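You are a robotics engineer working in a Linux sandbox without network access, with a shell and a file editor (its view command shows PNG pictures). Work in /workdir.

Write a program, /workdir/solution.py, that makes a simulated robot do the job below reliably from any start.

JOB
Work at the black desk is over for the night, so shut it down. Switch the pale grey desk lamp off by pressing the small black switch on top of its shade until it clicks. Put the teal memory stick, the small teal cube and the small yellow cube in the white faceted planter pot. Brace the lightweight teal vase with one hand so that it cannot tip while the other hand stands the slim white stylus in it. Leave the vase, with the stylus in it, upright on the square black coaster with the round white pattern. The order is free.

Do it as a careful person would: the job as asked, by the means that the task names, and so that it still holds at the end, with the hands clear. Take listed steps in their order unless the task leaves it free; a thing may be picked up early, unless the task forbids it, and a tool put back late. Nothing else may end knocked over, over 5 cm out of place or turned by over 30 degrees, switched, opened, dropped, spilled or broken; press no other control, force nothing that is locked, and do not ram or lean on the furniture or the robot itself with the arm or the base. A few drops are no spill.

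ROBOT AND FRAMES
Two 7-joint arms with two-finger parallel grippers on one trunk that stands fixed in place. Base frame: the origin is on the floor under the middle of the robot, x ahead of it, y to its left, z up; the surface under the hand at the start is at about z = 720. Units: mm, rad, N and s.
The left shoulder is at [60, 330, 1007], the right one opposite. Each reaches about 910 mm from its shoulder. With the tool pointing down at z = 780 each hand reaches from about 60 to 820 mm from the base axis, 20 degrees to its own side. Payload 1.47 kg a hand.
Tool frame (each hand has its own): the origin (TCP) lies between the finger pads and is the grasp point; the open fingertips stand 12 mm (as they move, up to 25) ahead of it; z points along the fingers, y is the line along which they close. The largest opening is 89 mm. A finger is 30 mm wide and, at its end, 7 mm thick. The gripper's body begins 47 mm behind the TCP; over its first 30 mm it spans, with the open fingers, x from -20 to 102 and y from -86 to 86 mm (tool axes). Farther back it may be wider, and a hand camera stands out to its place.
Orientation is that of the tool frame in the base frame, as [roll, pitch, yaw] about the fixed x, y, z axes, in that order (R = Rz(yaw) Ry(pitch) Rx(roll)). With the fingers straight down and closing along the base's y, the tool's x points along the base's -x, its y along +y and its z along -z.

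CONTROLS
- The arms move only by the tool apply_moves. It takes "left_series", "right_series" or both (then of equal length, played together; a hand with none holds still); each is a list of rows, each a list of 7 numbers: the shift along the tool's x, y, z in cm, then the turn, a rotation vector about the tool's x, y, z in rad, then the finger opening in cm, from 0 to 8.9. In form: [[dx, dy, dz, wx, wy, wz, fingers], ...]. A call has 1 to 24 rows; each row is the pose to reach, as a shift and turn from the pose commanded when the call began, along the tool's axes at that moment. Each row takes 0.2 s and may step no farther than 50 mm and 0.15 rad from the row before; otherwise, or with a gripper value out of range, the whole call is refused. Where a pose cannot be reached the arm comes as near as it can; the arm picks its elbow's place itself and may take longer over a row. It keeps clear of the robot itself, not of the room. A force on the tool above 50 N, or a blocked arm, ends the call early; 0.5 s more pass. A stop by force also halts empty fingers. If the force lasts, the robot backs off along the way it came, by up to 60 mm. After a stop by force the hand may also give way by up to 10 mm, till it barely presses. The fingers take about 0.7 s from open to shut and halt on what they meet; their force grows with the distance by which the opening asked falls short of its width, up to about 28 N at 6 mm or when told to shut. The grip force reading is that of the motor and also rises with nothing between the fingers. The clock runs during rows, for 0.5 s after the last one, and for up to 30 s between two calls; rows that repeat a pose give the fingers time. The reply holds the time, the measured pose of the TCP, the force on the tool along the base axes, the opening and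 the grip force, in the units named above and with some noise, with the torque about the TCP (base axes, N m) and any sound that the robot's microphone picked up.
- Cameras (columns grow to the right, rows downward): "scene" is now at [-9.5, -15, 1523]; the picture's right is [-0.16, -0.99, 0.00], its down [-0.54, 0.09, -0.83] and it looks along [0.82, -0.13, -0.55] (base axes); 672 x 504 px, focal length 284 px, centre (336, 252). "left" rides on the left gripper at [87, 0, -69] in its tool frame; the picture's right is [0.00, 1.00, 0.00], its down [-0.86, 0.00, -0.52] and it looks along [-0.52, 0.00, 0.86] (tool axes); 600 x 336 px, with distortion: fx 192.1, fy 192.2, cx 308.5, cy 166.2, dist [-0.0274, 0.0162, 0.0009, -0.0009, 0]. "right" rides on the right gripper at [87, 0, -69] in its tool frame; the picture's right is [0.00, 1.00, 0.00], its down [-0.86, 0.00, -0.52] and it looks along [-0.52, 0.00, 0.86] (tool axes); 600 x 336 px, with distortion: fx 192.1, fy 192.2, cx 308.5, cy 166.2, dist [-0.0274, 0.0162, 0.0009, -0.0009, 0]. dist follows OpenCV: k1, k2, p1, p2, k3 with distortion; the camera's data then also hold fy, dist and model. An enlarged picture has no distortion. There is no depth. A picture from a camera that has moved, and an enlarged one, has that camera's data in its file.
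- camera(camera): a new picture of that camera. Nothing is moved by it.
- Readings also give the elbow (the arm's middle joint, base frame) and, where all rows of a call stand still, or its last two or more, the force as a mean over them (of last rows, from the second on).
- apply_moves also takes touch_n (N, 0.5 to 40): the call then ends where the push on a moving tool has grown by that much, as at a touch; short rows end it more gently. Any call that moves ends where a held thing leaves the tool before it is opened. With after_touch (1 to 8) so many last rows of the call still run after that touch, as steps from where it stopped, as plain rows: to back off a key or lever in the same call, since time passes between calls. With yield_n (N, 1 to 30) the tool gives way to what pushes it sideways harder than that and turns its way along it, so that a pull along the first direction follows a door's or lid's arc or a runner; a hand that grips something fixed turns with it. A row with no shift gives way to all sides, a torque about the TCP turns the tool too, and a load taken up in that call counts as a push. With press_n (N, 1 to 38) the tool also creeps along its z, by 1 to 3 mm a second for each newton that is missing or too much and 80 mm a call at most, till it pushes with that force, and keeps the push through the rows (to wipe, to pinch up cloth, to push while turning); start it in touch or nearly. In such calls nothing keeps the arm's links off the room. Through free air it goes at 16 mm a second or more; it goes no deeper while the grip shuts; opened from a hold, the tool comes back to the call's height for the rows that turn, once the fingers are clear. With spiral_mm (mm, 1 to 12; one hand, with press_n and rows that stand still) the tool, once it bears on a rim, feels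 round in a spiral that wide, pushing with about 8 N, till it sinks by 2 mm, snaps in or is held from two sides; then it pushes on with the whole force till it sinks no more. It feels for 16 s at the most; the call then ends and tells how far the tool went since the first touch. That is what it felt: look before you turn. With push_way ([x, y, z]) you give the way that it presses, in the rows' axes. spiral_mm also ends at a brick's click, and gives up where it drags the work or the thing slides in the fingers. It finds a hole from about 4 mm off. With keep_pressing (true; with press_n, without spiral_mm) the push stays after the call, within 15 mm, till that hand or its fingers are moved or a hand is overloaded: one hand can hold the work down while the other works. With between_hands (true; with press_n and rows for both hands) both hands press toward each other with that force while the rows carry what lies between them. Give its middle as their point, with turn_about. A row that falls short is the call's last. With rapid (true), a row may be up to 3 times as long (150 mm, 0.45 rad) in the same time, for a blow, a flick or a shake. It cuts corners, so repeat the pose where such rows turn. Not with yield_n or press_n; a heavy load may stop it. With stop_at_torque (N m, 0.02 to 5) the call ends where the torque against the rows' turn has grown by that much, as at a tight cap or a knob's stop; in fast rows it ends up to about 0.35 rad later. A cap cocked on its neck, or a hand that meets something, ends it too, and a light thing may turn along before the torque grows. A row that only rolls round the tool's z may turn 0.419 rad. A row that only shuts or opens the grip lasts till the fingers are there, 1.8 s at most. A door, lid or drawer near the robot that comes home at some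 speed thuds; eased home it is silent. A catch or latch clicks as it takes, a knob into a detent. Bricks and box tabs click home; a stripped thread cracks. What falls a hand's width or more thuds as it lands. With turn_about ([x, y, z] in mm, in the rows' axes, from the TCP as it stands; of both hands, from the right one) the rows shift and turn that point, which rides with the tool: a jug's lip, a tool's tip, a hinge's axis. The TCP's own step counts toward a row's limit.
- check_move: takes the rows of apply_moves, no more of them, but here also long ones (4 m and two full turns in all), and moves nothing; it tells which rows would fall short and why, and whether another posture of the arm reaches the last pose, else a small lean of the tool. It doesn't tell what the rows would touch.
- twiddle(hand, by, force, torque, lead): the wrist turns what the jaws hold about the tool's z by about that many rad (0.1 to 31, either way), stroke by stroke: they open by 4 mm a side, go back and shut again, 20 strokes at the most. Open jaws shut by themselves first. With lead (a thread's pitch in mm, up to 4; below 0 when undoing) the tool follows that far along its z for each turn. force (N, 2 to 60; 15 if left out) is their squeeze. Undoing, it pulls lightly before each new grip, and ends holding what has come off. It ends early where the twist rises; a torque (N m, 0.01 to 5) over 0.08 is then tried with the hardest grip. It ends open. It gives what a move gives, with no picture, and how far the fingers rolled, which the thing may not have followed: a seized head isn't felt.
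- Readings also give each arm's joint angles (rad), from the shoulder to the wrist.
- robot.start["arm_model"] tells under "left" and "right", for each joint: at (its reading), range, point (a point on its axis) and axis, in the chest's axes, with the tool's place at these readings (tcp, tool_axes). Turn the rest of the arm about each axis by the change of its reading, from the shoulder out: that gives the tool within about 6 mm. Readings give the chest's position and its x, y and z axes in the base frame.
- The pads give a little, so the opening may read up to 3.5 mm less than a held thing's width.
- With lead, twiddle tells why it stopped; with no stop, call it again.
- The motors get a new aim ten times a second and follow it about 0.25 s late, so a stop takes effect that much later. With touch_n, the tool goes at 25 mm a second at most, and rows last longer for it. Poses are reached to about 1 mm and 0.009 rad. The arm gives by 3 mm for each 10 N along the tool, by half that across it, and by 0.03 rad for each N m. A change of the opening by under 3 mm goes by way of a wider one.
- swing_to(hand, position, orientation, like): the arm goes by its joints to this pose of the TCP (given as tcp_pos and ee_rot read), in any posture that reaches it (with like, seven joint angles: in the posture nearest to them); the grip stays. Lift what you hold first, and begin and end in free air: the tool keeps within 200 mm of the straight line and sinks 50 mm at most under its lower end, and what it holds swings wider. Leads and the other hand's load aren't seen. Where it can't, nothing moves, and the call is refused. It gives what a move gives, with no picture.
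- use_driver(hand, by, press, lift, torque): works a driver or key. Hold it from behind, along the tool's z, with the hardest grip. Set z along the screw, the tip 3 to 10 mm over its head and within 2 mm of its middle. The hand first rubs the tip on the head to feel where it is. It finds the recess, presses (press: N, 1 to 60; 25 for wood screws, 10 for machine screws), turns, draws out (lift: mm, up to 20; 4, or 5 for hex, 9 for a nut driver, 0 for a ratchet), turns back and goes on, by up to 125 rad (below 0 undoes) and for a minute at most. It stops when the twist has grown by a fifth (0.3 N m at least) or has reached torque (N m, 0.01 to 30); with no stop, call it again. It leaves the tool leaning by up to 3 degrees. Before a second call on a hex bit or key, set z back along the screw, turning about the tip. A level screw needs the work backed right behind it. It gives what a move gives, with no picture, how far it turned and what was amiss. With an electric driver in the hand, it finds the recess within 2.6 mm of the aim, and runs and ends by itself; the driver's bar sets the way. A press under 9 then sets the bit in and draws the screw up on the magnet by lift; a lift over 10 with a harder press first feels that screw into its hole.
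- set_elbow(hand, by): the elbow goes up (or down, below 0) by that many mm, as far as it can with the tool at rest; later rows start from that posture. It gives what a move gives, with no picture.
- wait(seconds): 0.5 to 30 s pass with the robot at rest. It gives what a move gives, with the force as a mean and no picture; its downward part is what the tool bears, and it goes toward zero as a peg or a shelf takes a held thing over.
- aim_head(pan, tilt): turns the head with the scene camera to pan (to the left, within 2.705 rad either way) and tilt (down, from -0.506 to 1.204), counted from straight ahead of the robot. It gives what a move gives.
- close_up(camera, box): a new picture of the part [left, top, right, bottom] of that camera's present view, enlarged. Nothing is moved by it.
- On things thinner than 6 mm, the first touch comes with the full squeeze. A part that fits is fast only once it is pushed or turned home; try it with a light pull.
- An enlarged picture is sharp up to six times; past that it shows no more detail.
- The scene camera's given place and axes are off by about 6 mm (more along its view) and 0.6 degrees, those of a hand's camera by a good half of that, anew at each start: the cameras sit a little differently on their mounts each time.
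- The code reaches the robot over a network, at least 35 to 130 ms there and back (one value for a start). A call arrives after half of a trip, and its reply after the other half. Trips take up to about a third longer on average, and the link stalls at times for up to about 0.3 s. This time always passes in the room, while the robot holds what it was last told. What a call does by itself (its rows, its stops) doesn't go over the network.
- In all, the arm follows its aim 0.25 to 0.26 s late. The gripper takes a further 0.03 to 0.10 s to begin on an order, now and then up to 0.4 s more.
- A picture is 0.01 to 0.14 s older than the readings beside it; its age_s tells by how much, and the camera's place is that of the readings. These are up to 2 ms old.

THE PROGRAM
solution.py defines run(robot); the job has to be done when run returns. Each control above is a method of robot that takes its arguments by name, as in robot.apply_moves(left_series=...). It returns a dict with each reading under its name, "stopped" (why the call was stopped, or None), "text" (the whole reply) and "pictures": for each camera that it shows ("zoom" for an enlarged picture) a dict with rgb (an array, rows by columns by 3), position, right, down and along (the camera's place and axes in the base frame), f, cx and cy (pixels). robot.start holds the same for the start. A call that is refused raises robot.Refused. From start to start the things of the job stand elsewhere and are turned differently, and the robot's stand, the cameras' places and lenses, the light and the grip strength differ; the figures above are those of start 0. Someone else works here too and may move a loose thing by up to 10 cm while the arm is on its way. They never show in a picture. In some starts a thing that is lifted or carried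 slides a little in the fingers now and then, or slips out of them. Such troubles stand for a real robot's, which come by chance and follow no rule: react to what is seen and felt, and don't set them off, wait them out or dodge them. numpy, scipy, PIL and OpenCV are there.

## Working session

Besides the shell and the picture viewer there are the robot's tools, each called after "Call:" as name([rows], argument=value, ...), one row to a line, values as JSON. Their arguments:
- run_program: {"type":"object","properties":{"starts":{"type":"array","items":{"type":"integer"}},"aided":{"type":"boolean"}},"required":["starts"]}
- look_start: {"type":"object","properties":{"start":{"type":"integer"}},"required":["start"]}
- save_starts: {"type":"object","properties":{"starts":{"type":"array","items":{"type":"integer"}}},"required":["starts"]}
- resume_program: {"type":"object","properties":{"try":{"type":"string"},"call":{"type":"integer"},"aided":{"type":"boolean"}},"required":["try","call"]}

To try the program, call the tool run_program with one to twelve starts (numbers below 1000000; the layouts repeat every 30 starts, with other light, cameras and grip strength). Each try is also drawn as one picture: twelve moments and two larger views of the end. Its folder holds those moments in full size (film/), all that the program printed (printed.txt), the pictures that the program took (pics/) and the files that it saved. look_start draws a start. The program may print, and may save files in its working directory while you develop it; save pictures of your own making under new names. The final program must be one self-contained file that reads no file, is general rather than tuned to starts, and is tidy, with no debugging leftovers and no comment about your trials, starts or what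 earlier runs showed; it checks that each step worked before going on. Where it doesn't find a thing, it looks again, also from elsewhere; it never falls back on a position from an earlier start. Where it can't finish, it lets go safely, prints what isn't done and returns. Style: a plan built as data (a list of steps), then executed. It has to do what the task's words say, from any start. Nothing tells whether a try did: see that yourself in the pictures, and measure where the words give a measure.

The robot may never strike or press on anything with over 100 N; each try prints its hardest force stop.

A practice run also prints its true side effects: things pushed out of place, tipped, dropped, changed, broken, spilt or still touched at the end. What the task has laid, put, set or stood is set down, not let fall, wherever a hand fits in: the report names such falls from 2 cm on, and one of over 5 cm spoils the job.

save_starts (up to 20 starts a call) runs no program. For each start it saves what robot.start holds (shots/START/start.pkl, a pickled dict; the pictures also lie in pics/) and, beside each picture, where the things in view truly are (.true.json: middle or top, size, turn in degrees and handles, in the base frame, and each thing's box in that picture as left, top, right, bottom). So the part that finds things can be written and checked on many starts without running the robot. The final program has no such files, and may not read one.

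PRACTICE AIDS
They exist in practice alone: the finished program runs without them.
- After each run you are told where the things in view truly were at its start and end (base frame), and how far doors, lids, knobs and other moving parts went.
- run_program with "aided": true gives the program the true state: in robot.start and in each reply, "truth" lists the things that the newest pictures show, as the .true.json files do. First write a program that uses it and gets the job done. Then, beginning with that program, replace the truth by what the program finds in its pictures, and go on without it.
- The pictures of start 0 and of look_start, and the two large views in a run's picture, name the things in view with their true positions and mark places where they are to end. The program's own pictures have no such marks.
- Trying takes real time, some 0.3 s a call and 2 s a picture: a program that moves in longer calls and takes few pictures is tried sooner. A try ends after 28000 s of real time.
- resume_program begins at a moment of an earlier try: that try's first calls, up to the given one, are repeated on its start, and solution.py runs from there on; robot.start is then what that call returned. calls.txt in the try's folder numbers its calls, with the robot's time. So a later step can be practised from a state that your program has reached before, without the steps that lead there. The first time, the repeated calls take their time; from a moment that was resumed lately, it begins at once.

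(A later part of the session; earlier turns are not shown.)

```bash
cd /workdir && cat src/10_geometry.py src/20_arm.py
```

```text
"""Shuts the black desk down for the night.

The lamp is switched off, the memory stick and both cubes go into the planter, the stylus is stood in the vase while
the left hand braces that, and the vase is left on the coaster. Everything is found in the pictures by fitting its
outline, and the arms are routed round a model of the furniture. PLAN, at the end, lists the steps.
Units are mm and rad; poses are 4 x 4 matrices in the base frame.
"""
import contextlib
import copy
import itertools
import math
import operator
from collections import namedtuple
from math import radians

import cv2
import numpy as np
from scipy import ndimage, optimize, spatial
from scipy.spatial.transform import Rotation

UP = np.array([0.0, 0.0, 1.0])
DESK_Z = 720.0
RANDOM = np.random.default_rng(0)


class Setback(Exception):
    """One go at a step did not work; the step may be tried again."""


class NoRoom(Setback):
    """The arm cannot get to where it is wanted."""


# ---------------------------------------------------------------- geometry

def unit(v):
    v = np.asarray(v, float)
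    return v / np.linalg.norm(v, axis=-1, keepdims=True)


def heading(angle):
    return np.array([math.cos(angle), math.sin(angle), 0.0])


def about(axis, angle):
    return Rotation.from_rotvec(np.asarray(axis, float) * angle).as_matrix()


def pose(rotation, position):
    result = np.eye(4)
    result[:3, :3], result[:3, 3] = rotation, position
    return result


def frames_of(turns, places):
    """A frame for each row of rotation vectors and of places."""
    frames = np.tile(np.eye(4), (len(places), 1, 1))
    frames[:, :3, :3], frames[:, :3, 3] = Rotation.from_rotvec(turns).as_matrix(), places
    return frames


def shifted(start, by):
    return pose(start[:3, :3], start[:3, 3] + by)


def carry(frame, points):
    return np.asarray(points, float) @ frame[:3, :3].T + frame[:3, 3]


def at_height(point, z):
    return np.array([point[0], point[1], z], float)


def at_level(tool, z):
    return pose(tool[:3, :3], at_height(tool[:3, 3], z))


def apart(a, b):
    """Distance in plan."""
    return math.hypot(a[0] - b[0], a[1] - b[1])


def tool_axes(facing, lean=0.0):
    """Fingers down, tool x along the heading `facing`; then the fingers lean towards that heading.

    A positive lean lifts the hand camera, a negative one puts it underneath."""
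    x = heading(facing) * math.cos(lean) + UP * math.sin(lean)
    z = heading(facing) * math.sin(lean) - UP * math.cos(lean)
    return np.column_stack([x, np.cross(z, x), z])


def grasp(point, facing, lean, ahead=0.0):
    """The tool pose that has the point so far ahead of its TCP."""
    axes = tool_axes(facing, lean)
    return pose(axes, point - ahead * axes[:, 2])


def backed(tool, by):
    return shifted(tool, -by * tool[:3, 2])


def wrapped(angle, period=2 * math.pi):
    return (angle + period / 2) % period - period / 2


def blend(a, b, shares):
    """Poses on the straight way from a to b."""
    turn = Rotation.from_matrix(a[:3, :3].T @ b[:3, :3]).as_rotvec()
    return [pose(a[:3, :3] @ about(turn, s), a[:3, 3] + s * (b[:3, 3] - a[:3, 3])) for s in shares]


def span(a, b):
    """Distance and angle between two poses."""
    return np.linalg.norm(b[:3, 3] - a[:3, 3]), Rotation.from_matrix(a[:3, :3].T @ b[:3, :3]).magnitude()


def beads(radius, *corners):
    """Balls (x, y, z, r) strung along a polyline."""
    points = [corners[0]]
    for a, b in zip(corners, corners[1:]):
        points += list(np.linspace(a, b, math.ceil(math.dist(a, b) / (1.2 * radius)) + 1)[1:])
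    return np.column_stack([points, np.full(len(points), float(radius))])


class Solid:
    """A box, or with round_=True a cylinder about its own z, given by its middle and half sizes."""

    def __init__(self, middle, half, rotation=np.eye(3), round_=False):
        self.middle, self.half = np.array(middle, float), np.array(half, float)
        self.rotation, self.round = rotation, round_

    def moved(self, frame):
        return Solid(carry(frame, self.middle), self.half, frame[:3, :3] @ self.rotation, self.round)

    def grown(self, by):
        return Solid(self.middle, self.half + by, self.rotation, self.round)

    def distance(self, points):
        local = np.abs((points - self.middle.astype(points.dtype)) @ self.rotation.astype(points.dtype))
        x, y, z = local[..., 0], local[..., 1], local[..., 2]
        over = [np.hypot(x, y) - self.half[0]] if self.round else [x - self.half[0], y - self.half[1]]
        over.append(z - self.half[2])
        return np.sqrt(sum(np.maximum(o, 0) ** 2 for o in over)) + np.minimum(np.maximum.reduce(over), 0)


def block(x, y, z, yaw=0.0, pitch=0.0):
    """A box from its ranges, then turned about its middle (degrees)."""
    ranges = np.array([x, y, z], float)
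    rotation = Rotation.from_euler("yz", [pitch, yaw], degrees=True).as_matrix()
    return Solid(ranges.mean(1), np.ptp(ranges, axis=1) / 2, rotation)


def rod(a, b, radius):
    a, b = np.array(a, float), np.array(b, float)
    rotation = Rotation.align_vectors([b - a], [UP])[0].as_matrix()
    return Solid((a + b) / 2, (radius, radius, math.dist(a, b) / 2), rotation, round_=True)


def gap_to(solids, points):
    """Distance from each point to the nearest of the solids."""
    gaps = np.full(points.shape[:-1], 999.0, points.dtype)
    for solid in solids:
        gaps = np.minimum(gaps, solid.distance(points))
    return gaps


# ---------------------------------------------------------------- the robot's body

# Balls round each link of the upright right arm, from its shoulder; the left arm is the mirror image.
LINK_BALLS = [
    beads(56, (0, 0, -230), (0, 0, -110)),
    beads(58, (0, 0, -60), (0, 0, 0), (0, 40, 0)),
    beads(56, (0, 80, 0), (0, 75, 115), (0, 0, 130), (0, 0, 190)),
    beads(54, (20, 0, 240), (52, 15, 293), (52, -35, 293)),
    beads(53, (52, -78, 293), (-25, -72, 352), (-25, 0, 352), (-25, 0, 470)),
    beads(46, (-25, 0, 520), (-25, -55, 575), (-25, -55, 635)),
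    beads(49, (-62, 3, 670), (-25, 13, 638), (-98, 0, 636), (-98, 0, 700)),
]
# In the tool frame: the gripper's body, the camera with its stalk, the box opposite that, and the plug at the wrist.
HAND_BALLS = np.vstack([
    beads(43, (0, 0, -135), (0, 0, -112)),
    beads(31, (0, -22, -85), (0, 22, -85)),
    beads(21, (0, -32, -63), (0, 32, -63)),
    beads(14, (42, 0, -122), (72, 0, -98)),
    beads(24, (92, -7, -78), (92, 7, -78)),
    [(-42, y, z, 17) for y in (-8, 8) for z in (-107, -90)],
    [(0, y, -163, 12) for y in (-44, 44)],
])
HAND_CAMERA = np.array([87.0, 0.0, -69.0])
TRUNK = [block((-135, 175), (-450, 450), (600, 745)), rod((-75, 0, 740), (-75, 0, 1450), 50),
         rod((-50, 0, 1430), (-50, 0, 1620), 100)]
WIDE_OPEN, LEAST_GAP = 89.0, 2.0
Option = namedtuple("Option", "cost index postures")
cost_of = operator.attrgetter("cost")


def tip_reach(opening):
    """How far the fingertips stand ahead of the TCP; they swing forward as they close."""
    return -29.5 + math.sqrt(54.8 ** 2 - max(opening / 2 - 8.5, 0) ** 2)


def finger_balls(opening):
    """Balls round both fingers and their links, in the tool frame."""
    half, tip = opening / 2, tip_reach(opening)
    one = [(x, half + 3.5, tip - back, 4) for x in (-11, 0, 11) for back in (4, 18)]
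    one += [(0, half + 6, tip - 17, 8), (0, half + 3, tip - 34, 12), (0, half + 10, tip - 52, 13),
            (0, half + 26, tip - 64, 12), (0, half + 37, tip - 74, 12)]
    return np.vstack([one, np.array(one) * (1, -1, 1, 1)])


class Arm:
    """Kinematics of one arm, on whole batches of postures."""

    def __init__(self, hand, start):
        model = start["arm_model"][hand]
        chest = pose(np.array(start["chest axes"], float).T, start["chest position"])
        self.points = carry(chest, model["point"])
        self.axes = unit(np.array(model["axis"]) @ chest[:3, :3].T)
        self.cross = np.array([np.cross(np.eye(3), axis) for axis in self.axes])
        self.home = np.array(model["at"])
        self.low, self.high = np.array(model["range"]).T
        self.tool = chest @ pose(Rotation.from_matrix(np.array(model["tool_axes"]).T).as_matrix(), model["tcp"])
        self.shoulder = self.points[0]
        mirror = np.array([1, 1 if hand == "right" else -1, 1])
        upright = self.frames(np.zeros((1, 7)))[0]
        self.link_points = [carry(np.linalg.inv(frame), balls[:, :3] * mirror + self.shoulder)
                            for frame, balls in zip(upright, LINK_BALLS)]
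        self.link_radii = np.concatenate([balls[:, 3] for balls in LINK_BALLS])
        self.link_of = np.concatenate([np.full(len(balls), k) for k, balls in enumerate(LINK_BALLS)])

    def frames(self, q):
        """How the base and each link have moved from the home posture: (n, 8, 4, 4)."""
        angle = (q - self.home)[:, :, None, None]
        turn = np.eye(3) + np.sin(angle) * self.cross + (1 - np.cos(angle)) * (self.cross @ self.cross)
        joint = np.tile(np.eye(4), (len(q), 8, 1, 1))
        joint[:, 1:, :3, :3] = turn
        joint[:, 1:, :3, 3] = self.points - (turn @ self.points[:, :, None])[..., 0]
        for k in range(2, 8):
            joint[:, k] = joint[:, k - 1] @ joint[:, k]
        return joint

    def tool_poses(self, q):
        return self.frames(q)[:, 7] @ self.tool

    def jacobian(self, frames):
        """The tool's shift (in units of 300 mm) and turn for each joint: (n, 7, 6)."""
        tcp = (frames[:, 7] @ self.tool)[:, None, :3, 3]
        axes = (frames[:, :7, :3, :3] @ self.axes[:, :, None])[..., 0]
        points = (frames[:, :7, :3, :3] @ self.points[:, :, None])[..., 0] + frames[:, :7, :3, 3]
        return np.concatenate([np.cross(axes, tcp - points) / 300, axes], axis=2)

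    def solve(self, q, goals, rounds):
        """Least joint motion from q towards the goal poses, as the arm itself goes. Gives q and 'reached'."""
        for _ in range(rounds):
            frames = self.frames(q)
            tool = frames[:, 7] @ self.tool
            shift = (goals[..., :3, 3] - tool[:, :3, 3]) / 300
            turn = Rotation.from_matrix(goals[..., :3, :3] @ tool[:, :3, :3].transpose(0, 2, 1)).as_rotvec()
            error = np.hstack([shift, turn])
            jacobian = self.jacobian(frames)
            damped = jacobian.transpose(0, 2, 1) @ jacobian + 1e-3 * np.eye(6)
            step = (jacobian @ np.linalg.solve(damped, error[..., None]))[..., 0]
            step /= np.maximum(np.abs(step).max(1, keepdims=True) / 0.5, 1)
            q = np.clip(q + step, self.low + 0.02, self.high - 0.02)
        return q, np.abs(error).max(1) < 0.004

    def swivels(self, q, side):
        """The postures, 0.1 rad apart, through which the elbow swings to one side with the tool at rest."""
        goal, way, direction = self.tool_poses(q[None]), [q], None
        for _ in range(16):
            null = np.linalg.svd(self.jacobian(self.frames(way[-1][None]))[0].T)[2][-1]
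            direction = null * (side * np.sign(null[0] + 1e-9) if direction is None else np.sign(null @ direction))
            after, reached = self.solve(way[-1][None] + 0.1 * direction / np.abs(direction).max(), goal, 3)
            if not reached[0]:
                break
            way.append(after[0])
        return np.array(way)

    def balls(self, q, opening, load=None):
        """Middles (n, m, 3) and radii of the balls round links, hand, fingers and load, in this order."""
        frames = self.frames(q)
        on_tool = np.vstack([HAND_BALLS, finger_balls(opening)] + ([] if load is None else [load]))
        groups = self.link_points + [carry(self.tool, on_tool[:, :3])]
        middles = [points @ frames[:, k, :3, :3].transpose(0, 2, 1) + frames[:, k, None, :3, 3]
                   for k, points in enumerate(groups)]
        return np.concatenate(middles, axis=1).astype(np.float32), np.concatenate([self.link_radii, on_tool[:, 3]])


def ball_gaps(a, a_radii, b, b_radii):
    """Smallest gap between two sets of balls, for each posture of the batch."""
    square = (a * a).sum(-1)[..., :, None] + (b * b).sum(-1)[..., None, :] - 2 * a @ np.swapaxes(b, -1, -2)
    gaps = np.sqrt(np.maximum(square, 0)) - (a_radii[:, None] + b_radii).astype(np.float32)
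    return gaps.min(axis=(-1, -2))


def softened(gap, give):
    """The gap to something that gives way by so much: better kept, but a bar only beyond that."""
    return LEAST_GAP + 12 + np.maximum(gap, gap * 12 / give)


def tightness(gap, strain=0.0):
    return 8 * (1 - np.minimum(gap, 30) / 30) ** 2 + 4 * strain


def effort(a, b):
    """The cost of going from one posture to another."""
    return np.abs(a - b) @ (0.3, 0.5, 0.3, 0.3, 0.2, 0.2, 0.12)


class Space:
    """What one arm, with its fingers and load as given, has to keep clear of."""

    def __init__(self, arm, opening, load, desk, solids, other_balls, soft, give):
        self.arm, self.opening, self.load = arm, opening, load
        self.desk, self.solids, self.other_balls, self.soft, self.give = desk, solids, other_balls, soft, give

    def clearance(self, q):
        return self.gaps(q, False)[0]

    def gaps(self, q, on_desk):
        """For each posture the smallest gap, and that to the soft things alone.

        With on_desk, fingers and load may come right down to the desk."""
        middles, radii = self.arm.balls(q, self.opening, self.load)
        link = np.concatenate([self.arm.link_of, np.full(len(radii) - len(self.arm.link_of), 7)])
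        fingers = len(self.arm.link_of) + len(HAND_BALLS)
        gaps = self.desk.distance(middles) - radii
        if on_desk:
            gaps[:, fingers:] = np.where(gaps[:, fingers:] > -4, 99, gaps[:, fingers:])
        moving = link > 1
        points, gaps = middles[:, moving], gaps[:, moving]
        soft = (gap_to(self.soft, points) - radii[moving]).min(1)
        least = np.minimum(np.minimum(gaps, gap_to(self.solids, points) - radii[moving]).min(1), softened(soft, self.give))
        for near, far in ((link <= 2, link >= 5), ((link == 3) | (link == 4), link == 7)):
            least = np.minimum(least, ball_gaps(middles[:, near], radii[near], middles[:, far], radii[far]))
        return np.minimum(least, ball_gaps(points, radii[moving], *self.other_balls)), soft

    def excuse(self, q):
        """Trims the margin of whatever the arm already stands too near to at this posture."""
        middles, radii = self.arm.balls(q[None], self.opening, self.load)
        moving = np.count_nonzero(self.arm.link_of <= 1)
        gaps = [(solid.distance(middles[0]) - radii)[moving:].min() for solid in self.solids]
        self.solids = [solid.grown(min(gap - 3, 0)) for solid, gap in zip(self.solids, gaps)]
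        return self

    def trace(self, q, ways, on_desk=True, leap=0.7):
        """Follows tool ways (n, steps, 4, 4) from postures q. Gives the gaps at each step, the strain and the postures.

        A way fails where a joint would have to turn by more than `leap` in one step, or where the hand goes so far
        across the desk in touch with something soft that it may drag that along."""
        (gap, soft), strain, dragged = self.gaps(q, on_desk), self.strain(q), np.zeros(len(q))
        gaps, postures = (np.repeat(first[:, None], ways.shape[1], axis=1) for first in (gap, q))
        across = np.abs(np.diff((ways[..., :3, 3] - 80 * ways[..., :3, 2]) @ self.desk.rotation[:, 1], axis=1))
        for k in range(1, ways.shape[1]):
            live = np.flatnonzero(gaps[:, k - 1] > -10)
            if not len(live):
                break
            before = postures[live, k - 1]
            after, reached = self.arm.solve(before, ways[live, k], 4)
            gap, near = self.gaps(after, on_desk)
            in_touch = np.clip((8 - np.minimum(soft[live], near)) / (np.abs(soft[live] - near) + 0.01), 0, 1)
            dragged[live] = (dragged[live] + across[live, k - 1] * in_touch) * (in_touch > 0)
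            smooth = reached & (np.abs(after - before).max(1) < leap) & (dragged[live] < 2.5 * self.give)
            gaps[live, k:], postures[live, k:], soft[live] = np.where(smooth, gap, -99)[:, None], after[:, None], near
            strain[live] = np.maximum(strain[live], self.strain(after) + dragged[live] / 50)
        return gaps, strain, postures

    def rate(self, q, ways, **options):
        """Like trace, but with the least gap of each way."""
        gaps, strain, postures = self.trace(q, ways, **options)
        return gaps.min(1), strain, postures

    def spill_risk(self, tools):
        """How likely the load is to end off the desk if it slips out at these poses of the tool."""
        middles = (tools @ np.append(self.load[:, :3].mean(0), 1))[..., :3]
        inside = (self.desk.half - np.abs((middles - self.desk.middle) @ self.desk.rotation))[..., :2].min(-1)
        return np.clip(1 - inside / (40 + 0.6 * (middles[..., 2] - DESK_Z)), 0, 1.5)

    def strain(self, q):
        """Grows near the joints' limits and as the elbow comes straight."""
        room = np.minimum(q - self.arm.low, self.arm.high - q)
        return (np.maximum(1 - room / 0.35, 0) ** 2).sum(1) + np.maximum(1 - q[:, 3] / 0.7, 0) ** 2

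    def rank(self, now, ways, costs=0.0):
        """Rates tool ways (n, steps, 4, 4), each from several postures; gives the options that work, best first."""
        ways, tries = np.array(ways), int(np.clip(800 // len(ways), 6, 60))
        index = np.repeat(np.arange(len(ways)), tries)
        seeds = RANDOM.uniform(self.arm.low, self.arm.high, (len(index), 7)) * (0.7, 0.5, 0.5, 1, 0.8, 0.8, 1)
        seeds[::tries] = now
        for k in (1, 2):
            seeds[k::tries, :6] = now[:6]
        first, reached = self.arm.solve(seeds, ways[index, 0], 25)
        index, first = index[reached], first[reached]
        if not len(index):
            return []
        gap, strain, postures = self.rate(first, ways[index])
        cost = (np.zeros(len(ways)) + costs)[index] + tightness(gap, strain)
        return [Option(cost[k], index[k], postures[k]) for k in np.argsort(cost) if gap[k] >= LEAST_GAP]
```

```bash
cd /workdir && cat src/25_route.py src/30_room.py src/50_body.py
```

```text
# ---------------------------------------------------------------- finding a way

# A leg leads from one posture to another along a string of tool poses, or by a swing of the elbow (no poses).
Leg = namedtuple("Leg", "begin poses posture")
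Route = namedtuple("Route", "cost posture legs index", defaults=[None])
NO_ROUTE = Route(math.inf, None, ())
ONLY_SHIFTS = pose(np.eye(3), np.ones(3)) - np.eye(4)
SHARES = np.linspace(0, 1, 41)[:, None]


class Router:
    """Searches for a route through the space `free` to the start of one of the ways, to be followed in `work`."""

    def __init__(self, free, work, ways, costs, options):
        self.arm, self.free, self.work, self.ways, self.costs = free.arm, free, work, ways, costs
        self.goals = np.array([option.postures[0] for option in options])
        self.goal_costs = np.array([option.cost for option in options])
        self.goal_index = np.array([option.index for option in options])

    def search(self, now):
        """Tries the direct route first, then grows a tree of detours. Gives the best route found."""
        stages = [Route(0.0, now, ())]
        ideal, best = self.hopes(stages).min(), self.finish(stages, 60)
        if self.free.load is not None and best.cost > ideal + 1.5:
            slides = self.slides(stages[0], 200)
            stages += slides
            best = min(best, self.finish(slides or stages, 360), key=cost_of)
        for slack in (2.5, 4.5, 8.0, math.inf, math.inf, math.inf):
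            if best.cost < ideal + slack:
                break
            stages += self.swivels(stages) + self.branches(stages, 160)
            best = min(best, self.finish(stages, 360), key=cost_of)
        return best

    def hopes(self, stages):
        """What each stage (rows) would cost in all if it led straight on to each goal (columns)."""
        postures = np.array([stage.posture for stage in stages])
        so_far = np.array([stage.cost for stage in stages])
        return 0.6 * so_far[:, None] + effort(postures[:, None], self.goals) + self.goal_costs

    def draw(self, stages, count, spread):
        """Promising pairs of a stage and a goal, drawn by lot."""
        hopes = self.hopes(stages)
        odds = np.exp((hopes.min() - hopes) / spread).ravel()
        chosen, goals = np.divmod(RANDOM.choice(odds.size, count, p=odds / odds.sum()), len(self.goals))
        return [stages[k] for k in chosen], goals

    def sweep(self, begin, end):
        """The tool's poses while the joints go evenly from each posture to its partner."""
        lines = begin[:, None] + SHARES * (end - begin)[:, None]
        return self.arm.tool_poses(lines.reshape(-1, 7)).reshape(len(begin), -1, 4, 4)

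    def travel(self, begin, poses):
        """The cost of following each string of poses (infinite if it is not free), the last posture and its room.

        A gap may be small only near an end that is cramped itself. A load is best kept low and far from the edges."""
        poses = poses[:, ::2]
        gaps, strain, postures = self.free.trace(begin, poses, on_desk=False)
        steps = np.diff(poses, axis=1, prepend=poses[:, :1])
        shifts, turns = np.linalg.norm(steps[..., :3, 3], axis=2), np.linalg.norm(steps[..., :3, :3], axis=(2, 3))
        lengths = shifts + 50 * turns
        along = np.cumsum(lengths, axis=1)
        needed, wanted = (np.minimum(gaps[:, :1] + slope * along, gaps[:, -1:] + slope * (along[:, -1:] - along))
                          for slope in (0.08, 0.3))
        cost = (effort(postures[:, -1], begin) + 3 * np.maximum(1 - gaps / np.clip(wanted, 5, 40), 0).max(1) ** 2
                + 0.5 * strain + shifts.sum(1) / 1500)
        if self.free.load is not None:
            heights = poses[..., 2, 3]
            cost += (self.free.spill_risk(poses) * lengths).sum(1) / 30 + (heights.max(1) - heights[:, [0, -1]].max(1)) / 100
        cost[((gaps < np.minimum(needed - 2, 12)) | (gaps <= -10)).any(1)] = np.inf
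        return cost, postures[:, -1], gaps[:, -1]

    def finish(self, stages, count):
        """The best of so many last legs: as the joints would go, or straight, or bowed."""
        chosen, goals = self.draw(stages, count, 0.8)
        begin, index = np.array([stage.posture for stage in chosen]), self.goal_index[goals]
        poses = self.sweep(begin, self.goals[goals])
        poses[:, -1] = self.ways[index, 0]
        places = poses[:, :, :3, 3]
        straight = places[:, :1] + SHARES * (places[:, -1:] - places[:, :1])
        bows = np.zeros((count, 1, 3))
        bows[1::3] = UP * RANDOM.uniform(10, 120, (len(bows[1::3]), 1, 1))
        bows[30:] += RANDOM.normal(0, 70, bows[30:].shape) * RANDOM.random((count - 30, 1, 1))
        places[0::3], places[1::3] = straight[0::3], straight[1::3]
        places += bows * (4 * SHARES * (1 - SHARES)) ** 0.7
        cost, arrival, room = self.travel(begin, poses)
        gap, strain, _ = self.work.rate(arrival, self.ways[index])
        gap = np.minimum(gap, room)
        cost += [stage.cost for stage in chosen] + self.costs[index] + np.where(gap < LEAST_GAP, np.inf, tightness(gap, strain))
        best = NO_ROUTE
        for k in np.argsort(cost)[:6]:
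            if cost[k] + 0.3 < best.cost:
                legs = chosen[k].legs + (Leg(begin[k], poses[k, 1:], arrival[k]),)
                best = min(best, Route(cost[k] + self.doubt(legs), arrival[k], legs, index[k]), key=cost_of)
        return best

    def doubt(self, legs):
        """What legs cost more where the elbow's course hangs on trifles; infinite if it may then meet something."""
        begin, poses, arrival = map(np.array, zip(*[leg for leg in legs if leg.poses is not None] * 6))
        nudged, _ = self.arm.solve(begin + RANDOM.normal(0, 0.04, begin.shape), self.arm.tool_poses(begin), 4)
        gap, _, postures = self.free.rate(nudged, poses + RANDOM.normal(0, 2, (len(poses), 1, 4, 4)) * ONLY_SHIFTS,
                                          on_desk=False)
        least = np.minimum(np.minimum(self.free.clearance(nudged), self.free.clearance(arrival)), 12) - 10
        return math.inf if (gap < least).any() else 3 * max(np.abs(postures[:, -1] - arrival).max() - 0.15, 0)

    def branches(self, stages, count):
        """New stages in free air: some of the joints go part of the way to a goal, and all stray a little."""
        chosen, goals = self.draw(stages, count, 1.5)
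        begin = np.array([stage.posture for stage in chosen])
        shares = np.clip(RANDOM.uniform(-0.5, 1.5, (count, 3)), 0, 1)[:, [0, 0, 0, 0, 1, 1, 2]]
        end = begin + shares * (self.goals[goals] - begin) + RANDOM.normal(0, 0.3, begin.shape)
        return self.extend(chosen, self.sweep(begin, np.clip(end, self.arm.low + 0.2, self.arm.high - 0.2)), 20)

    def slides(self, stage, count):
        """New stages to which the load goes low over the desk, away from its edges."""
        tool = self.arm.tool_poses(stage.posture[None])[0]
        shifts = RANDOM.uniform((-40, -40, 0), (200, 200, 50), (count, 1, 3)) @ self.free.desk.rotation.T * SHARES
        turns = RANDOM.normal(0, 0.5, (count, 1, 1)) * SHARES * UP
        poses = frames_of(turns.reshape(-1, 3), shifts.reshape(-1, 3) + tool[:3, 3]) @ pose(tool[:3, :3], 0 * UP)
        poses = poses.reshape(count, -1, 4, 4)
        safer = poses[self.free.spill_risk(pose(np.eye(3), 150 * UP) @ poses[:, -1]) < 0.3]
        return self.extend([stage] * len(safer), safer, 12) if len(safer) else []

    def extend(self, stages, poses, least_room):
        """The stages that come of going on from each stage along its string of poses, where that is free."""
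        begin = np.array([stage.posture for stage in stages])
        cost, arrival, room = self.travel(begin, poses)
        return [Route(stage.cost + cost[k] + 0.3, arrival[k], stage.legs + (Leg(begin[k], poses[k, 1:], arrival[k]),))
                for k, stage in enumerate(stages) if np.isfinite(cost[k]) and room[k] > least_room]

    def swivels(self, stages):
        """New stages that the elbow can swing to, in short swings and well clear of everything."""
        found = []
        for stage in {id(stage): stage for stage in self.draw(stages, 8, 1.0)[0]}.values():
            for side in (-1, 1):
                way, legs = self.arm.swivels(stage.posture, side), stage.legs
                gaps = np.minimum.accumulate(self.free.clearance(way))
                for posture in way[:max(0, np.count_nonzero(gaps >= np.clip(gaps[0] - 1, 12, 25)) - 1)][5::5]:
                    legs += (Leg(None, None, posture),)
                    found.append(Route(stage.cost + 0.6 + 0.25 * (len(legs) - len(stage.legs)), posture, legs))
        return found


# ---------------------------------------------------------------- the room

# The furniture, with some margin, in the desk's own frame: origin under its front right corner,
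# x towards the wall, y to the left. Where that frame lies is measured from the pictures.
DESK_TOP = block((0, 800), (0, 1700), (600, DESK_Z))
FURNITURE = {
    "wall": block((790, 900), (-1500, 2000), (0, 2400)),
    "bench": block((25, 800), (-1600, -92), (0, 1075)),
    "things on the bench": block((70, 800), (-1600, -120), (1000, 1112)),
    "printer": block((190, 800), (-1600, -260), (1000, 1650)),
    "print head": block((400, 620), (-300, -100), (1230, 1650)),
    "jug": block((30, 300), (-700, -400), (1000, 1300)),
    "duster": rod((430, -55, 600), (430, -55, 1060), 60),
    "laptop": block((242, 504), (364, 738), (932, 966), yaw=-12, pitch=-25),
    "laptop stand": block((320, 560), (388, 696), (700, 925), yaw=-12),
    "laptop lid": block((458, 500), (340, 716), (990, 1265), yaw=-12),
    "monitor": block((400, 700), (680, 1400), (700, 1450)),
    "keyboard": block((290, 520), (780, 1400), (700, 765)),
    "mouse": rod((182, 606, 700), (182, 606, 772), 65),
    "speaker": block((433, 623), (52, 224), (700, 982), yaw=-12),
    "modem": block((520, 760), (240, 340), (700, 1030), yaw=-12),
    "lamp shade": rod((545, 190, 1240), (497, 164, 1354), 100),
    "lamp cap": rod((497, 164, 1354), (466, 148, 1427), 45),
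    "lamp arm": rod((520, 120, 1405), (780, 20, 1170), 35),
}
CLAMP_PLATE = block((6, 72), (29, 75), (700, 726))
UNEVEN = [CLAMP_PLATE, block((76, 266), (435, 680), (700, 723), yaw=-11)]
# The laptop's lead lies across the desk and then rises to the laptop; its true course is traced in the pictures.
LEAD_RADIUS, LEAD_GIVE = 2.0, 20.0
LEAD = beads(8, (0, 323, 722), (160, 335, 722), (205, 337, 735), (280, 338, 815), (352, 344, 958))[:, :3]
PAD_PLACE, PAD_YAW = np.array([171.0, 557.0, DESK_Z]), radians(-101.2)
WORK_AREA = np.array([(x, y, DESK_Z) for x in (-20, 260, 540) for y in (-10, 300, 610)])
WORK_MIDDLE = np.array([170.0, 230.0, DESK_Z])
SEARCH_POINTS = np.array([(x, y, DESK_Z) for x, y in ((330, 240), (120, 330), (120, 120), (330, 110), (100, 480))])
SWITCH_PLACE, SWITCH_AXIS = np.array([470.0, 148.0, 1423.0]), unit([0.36, 0.21, -0.91])
LAMPLIT_WALL, UNLIT_WALL = (np.array([(795, y, z) for y in range(-30, 400, 10) for z in range(low, low + 120, 10)])
                            for low in (1150, 1380))


# ---------------------------------------------------------------- the things of the job

CUBE_EDGE, STYLUS_HALF, STYLUS_RADIUS = 22.0, 83.0, 4.5
PLANTER_HEIGHT, VASE_HEIGHT, COASTER_HEIGHT = 65.0, 120.0, 4.0
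VASE_PROFILE = [(0, 30), (10, 36.5), (20, 41), (30, 44), (42, 45.5), (55, 44), (70, 40), (85, 34), (100, 27), (120, 19)]

# Each thing's own frame stands on the desk under its middle. `sides` is how often it repeats in one turn.
Kind = namedtuple("Kind", "sides solids")
KINDS = {
    "teal cube": Kind(4, [block((-11, 11), (-11, 11), (0, CUBE_EDGE))]),
    "yellow cube": Kind(4, [block((-11, 11), (-11, 11), (0, CUBE_EDGE))]),
    "memory stick": Kind(2, [block((-26.5, 26.5), (-9, 9), (0, 8))]),
    "stylus": Kind(2, [block((-STYLUS_HALF, STYLUS_HALF), (-STYLUS_RADIUS, STYLUS_RADIUS), (0, 2 * STYLUS_RADIUS))]),
    "planter": Kind(360, [rod((0, 0, 0), (0, 0, PLANTER_HEIGHT), 44)]),
    "vase": Kind(360, [rod((0, 0, 0), (0, 0, z), r) for z, r in ((70, 45), (95, 37), (VASE_HEIGHT, 27))]),
    "coaster": Kind(360, [block((-50, 50), (-50, 50), (0, COASTER_HEIGHT))]),
}
TALL = ("vase", "planter")
BULKY = (*TALL, "coaster")
STYLUS_IN_VASE = rod((0, 0, VASE_HEIGHT), (0, 0, 172), 22)


class Thing:
    def __init__(self, name, foot, yaw=0.0):
        self.name, self.foot, self.yaw = name, np.array(foot, float), yaw
        self.frame = pose(about(UP, yaw), foot)

    def solids(self):
        return [solid.moved(self.frame) for solid in KINDS[self.name].solids]

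    def spine(self):
        """Points along the middle of a small thing."""
        solid, = self.solids()
        return solid.middle + np.linspace(-1, 1, 21)[:, None] * solid.rotation[:, 0] * (solid.half[0] - solid.half[1])

    def change_since(self, before):
        """The least motion that brings the thing from where it was to where it is."""
        turn = wrapped(self.yaw - before.yaw, 2 * math.pi / KINDS[self.name].sides)
        return pose(about(UP, turn), self.foot) @ pose(np.eye(3), -before.foot)


# ---------------------------------------------------------------- moving

TRAVEL_OPENING = 40.0
OTHER = {"left": "right", "right": "left"}


class Body:
    """The robot with its newest readings, and motions that keep clear of what is known of the room."""

    def __init__(self, robot):
        self.robot, self.readings = robot, dict(robot.start)
        self.arms = {hand: Arm(hand, robot.start) for hand in ("left", "right")}
        self.openings = {hand: WIDE_OPEN for hand in self.arms}
        self.loads = {hand: None for hand in self.arms}
        self.desk_frame, self.lead, self.lead_give = np.eye(4), LEAD, LEAD_GIVE
        self.things, self.at_rest = {}, False
        # The small things that left the hand at their vessel, and those of them that were then seen in it.
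        self.offered, self.stowed = set(), set()

    def call(self, name, **arguments):
        try:
            reply = getattr(self.robot, name)(**arguments)
        except self.robot.Refused as refusal:
            raise Setback(f"{name} was refused: {refusal}") from refusal
        self.readings.update(reply)
        return reply

    def tool(self, hand):
        rotation = Rotation.from_euler("xyz", self.readings[hand + "_ee_rot"]).as_matrix()
        return pose(rotation, self.readings[hand + "_tcp_pos"])

    def joints(self, hand):
        return np.array(self.readings[hand + "_joint angles"])

    def width(self, hand):
        return self.readings[hand + "_opening"]

    def in_room(self, solids):
        return [solid.moved(self.desk_frame) for solid in solids]

    def obstacles(self, without=()):
        solids = TRUNK + self.in_room(solid for name, solid in FURNITURE.items() if name not in without)
        solids += [solid for name, thing in self.things.items() if name not in without for solid in thing.solids()]
        if "stylus" in self.offered and "vase" in self.things and "vase" not in without:
            solids.append(STYLUS_IN_VASE.moved(self.things["vase"].frame))
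        return solids

    def space(self, hand, opening=None, without=(), other_at=None):
        """The hand's surroundings, less the named things; the other arm stands as now, or at all of other_at."""
        other = OTHER[hand]
        postures = [self.joints(other)] if other_at is None else other_at
        balls = [self.arms[other].balls(posture[None], self.width(other), None if k else self.loads[other])
                 for k, posture in enumerate(postures)]
        other_balls = np.vstack([middles[0] for middles, _ in balls]), np.concatenate([radii for _, radii in balls])
        hanging = self.lead[self.lead[:, 2] > DESK_Z + 14]
        knots = hanging[np.linspace(0, len(hanging) - 1, 5).astype(int)]
        return Space(self.arms[hand], opening or max(self.width(hand), self.openings[hand]), self.loads[hand],
                     DESK_TOP.moved(self.desk_frame), self.obstacles(without), other_balls,
                     [rod(a, b, 2 * LEAD_RADIUS) for a, b in zip(knots, knots[1:])], self.lead_give)

    def fits(self, hand, space, way):
        """Whether the arm, from the posture that it has now, can follow the way."""
        return space.rate(self.joints(hand)[None], np.array([[self.tool(hand), *way[1:]]]), leap=1.3)[0][0] > LEAST_GAP - 6

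    def is_at(self, hand, goal):
        distance, angle = span(self.tool(hand), goal)
        return distance < 8 and angle < 0.06

    def reach(self, hand, ways, costs=0.0, work=None):
        """Chooses one of the tool ways, goes to its first pose, and gives its index.

        The ways are judged in the space `work`, the route there among all that is known."""
        opening = min(self.openings[hand], TRAVEL_OPENING)
        if opening and abs(self.width(hand) - opening) > 4:
            self.grip(hand, opening)
        ways, costs, work = np.array(ways), np.zeros(len(ways)) + costs, work or self.space(hand)
        options = work.rank(self.joints(hand), ways, costs)
        if not options:
            raise NoRoom(f"the {hand} arm has no room for it")
        for _ in range(4):
            now = self.joints(hand)
            route = Router(self.space(hand).excuse(now), work, ways, costs, options).search(now)
            if route is NO_ROUTE:
                break
            if all(self.follow(hand, leg) for leg in route.legs[:-1]):
                self.follow(hand, route.legs[-1])
                if self.is_at(hand, ways[route.index, 0]) and self.fits(hand, work, ways[route.index]):
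                    return route.index
        raise NoRoom(f"the {hand} arm finds no free way")

    def follow(self, hand, leg):
        """Goes one leg of a route, and tells whether the arm has come to stand as foreseen."""
        if leg.poses is None:
            self.call("swing_to", hand=hand, position=list(self.readings[hand + "_tcp_pos"]),
                      orientation=list(self.readings[hand + "_ee_rot"]), like=leg.posture.tolist())
        elif stop := self.glide(hand, *leg.poses)["stopped"]:
            raise Setback(f"the {hand} hand was stopped on its way: {stop}")
        return np.abs(self.joints(hand) - leg.posture).max() < 0.25 and (leg.poses is None or self.is_at(hand, leg.poses[-1]))

    def play(self, hand, poses, **options):
        """One row for each pose, in as few calls as may be; ends at a stop, or where a call falls short."""
        self.at_rest = False
        for k in range(0, len(poses), 24):
            part = np.array(poses[k:k + 24])
            rows = [[*(step[:3, 3] / 10).tolist(), *Rotation.from_matrix(step[:3, :3]).as_rotvec().tolist(),
                     self.openings[hand] / 10] for step in np.linalg.inv(self.tool(hand)) @ part]
            reply = self.call("apply_moves", **{hand + "_series": rows}, **options)
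            distance, angle = span(self.tool(hand), part[-1])
            if reply["stopped"] or distance > 8 or angle > 0.02:
                break
        return reply

    def glide(self, hand, *goals, pace=40.0, **options):
        """Moves evenly through the goals, at most `pace` mm a row, and gives the reply."""
        keys = [self.tool(hand), *goals]
        lengths = [max(distance / pace, angle / 0.13, 1e-6) for distance, angle in map(span, keys, keys[1:])]
        marks = np.concatenate([[0], np.cumsum(lengths)])
        rows = np.interp(np.linspace(0, marks[-1], math.ceil(marks[-1]) + 1)[1:], marks, np.arange(len(keys)))
        legs = np.minimum(rows.astype(int), len(goals) - 1)
        return self.play(hand, [blend(keys[k], keys[k + 1], [r - k])[0] for k, r in zip(legs, rows)], **options)

    def move(self, hand, *goals, pace=40.0):
        """A glide that has to arrive."""
        reply = self.glide(hand, *goals, pace=pace)
        if reply["stopped"] or not self.is_at(hand, goals[-1]):
            raise Setback(f"the {hand} hand did not arrive: {reply['stopped']}")

    def grip(self, hand, opening):
        self.openings[hand] = float(np.clip(opening, 0, WIDE_OPEN))
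        self.play(hand, [self.tool(hand)])
        return self.width(hand)
```

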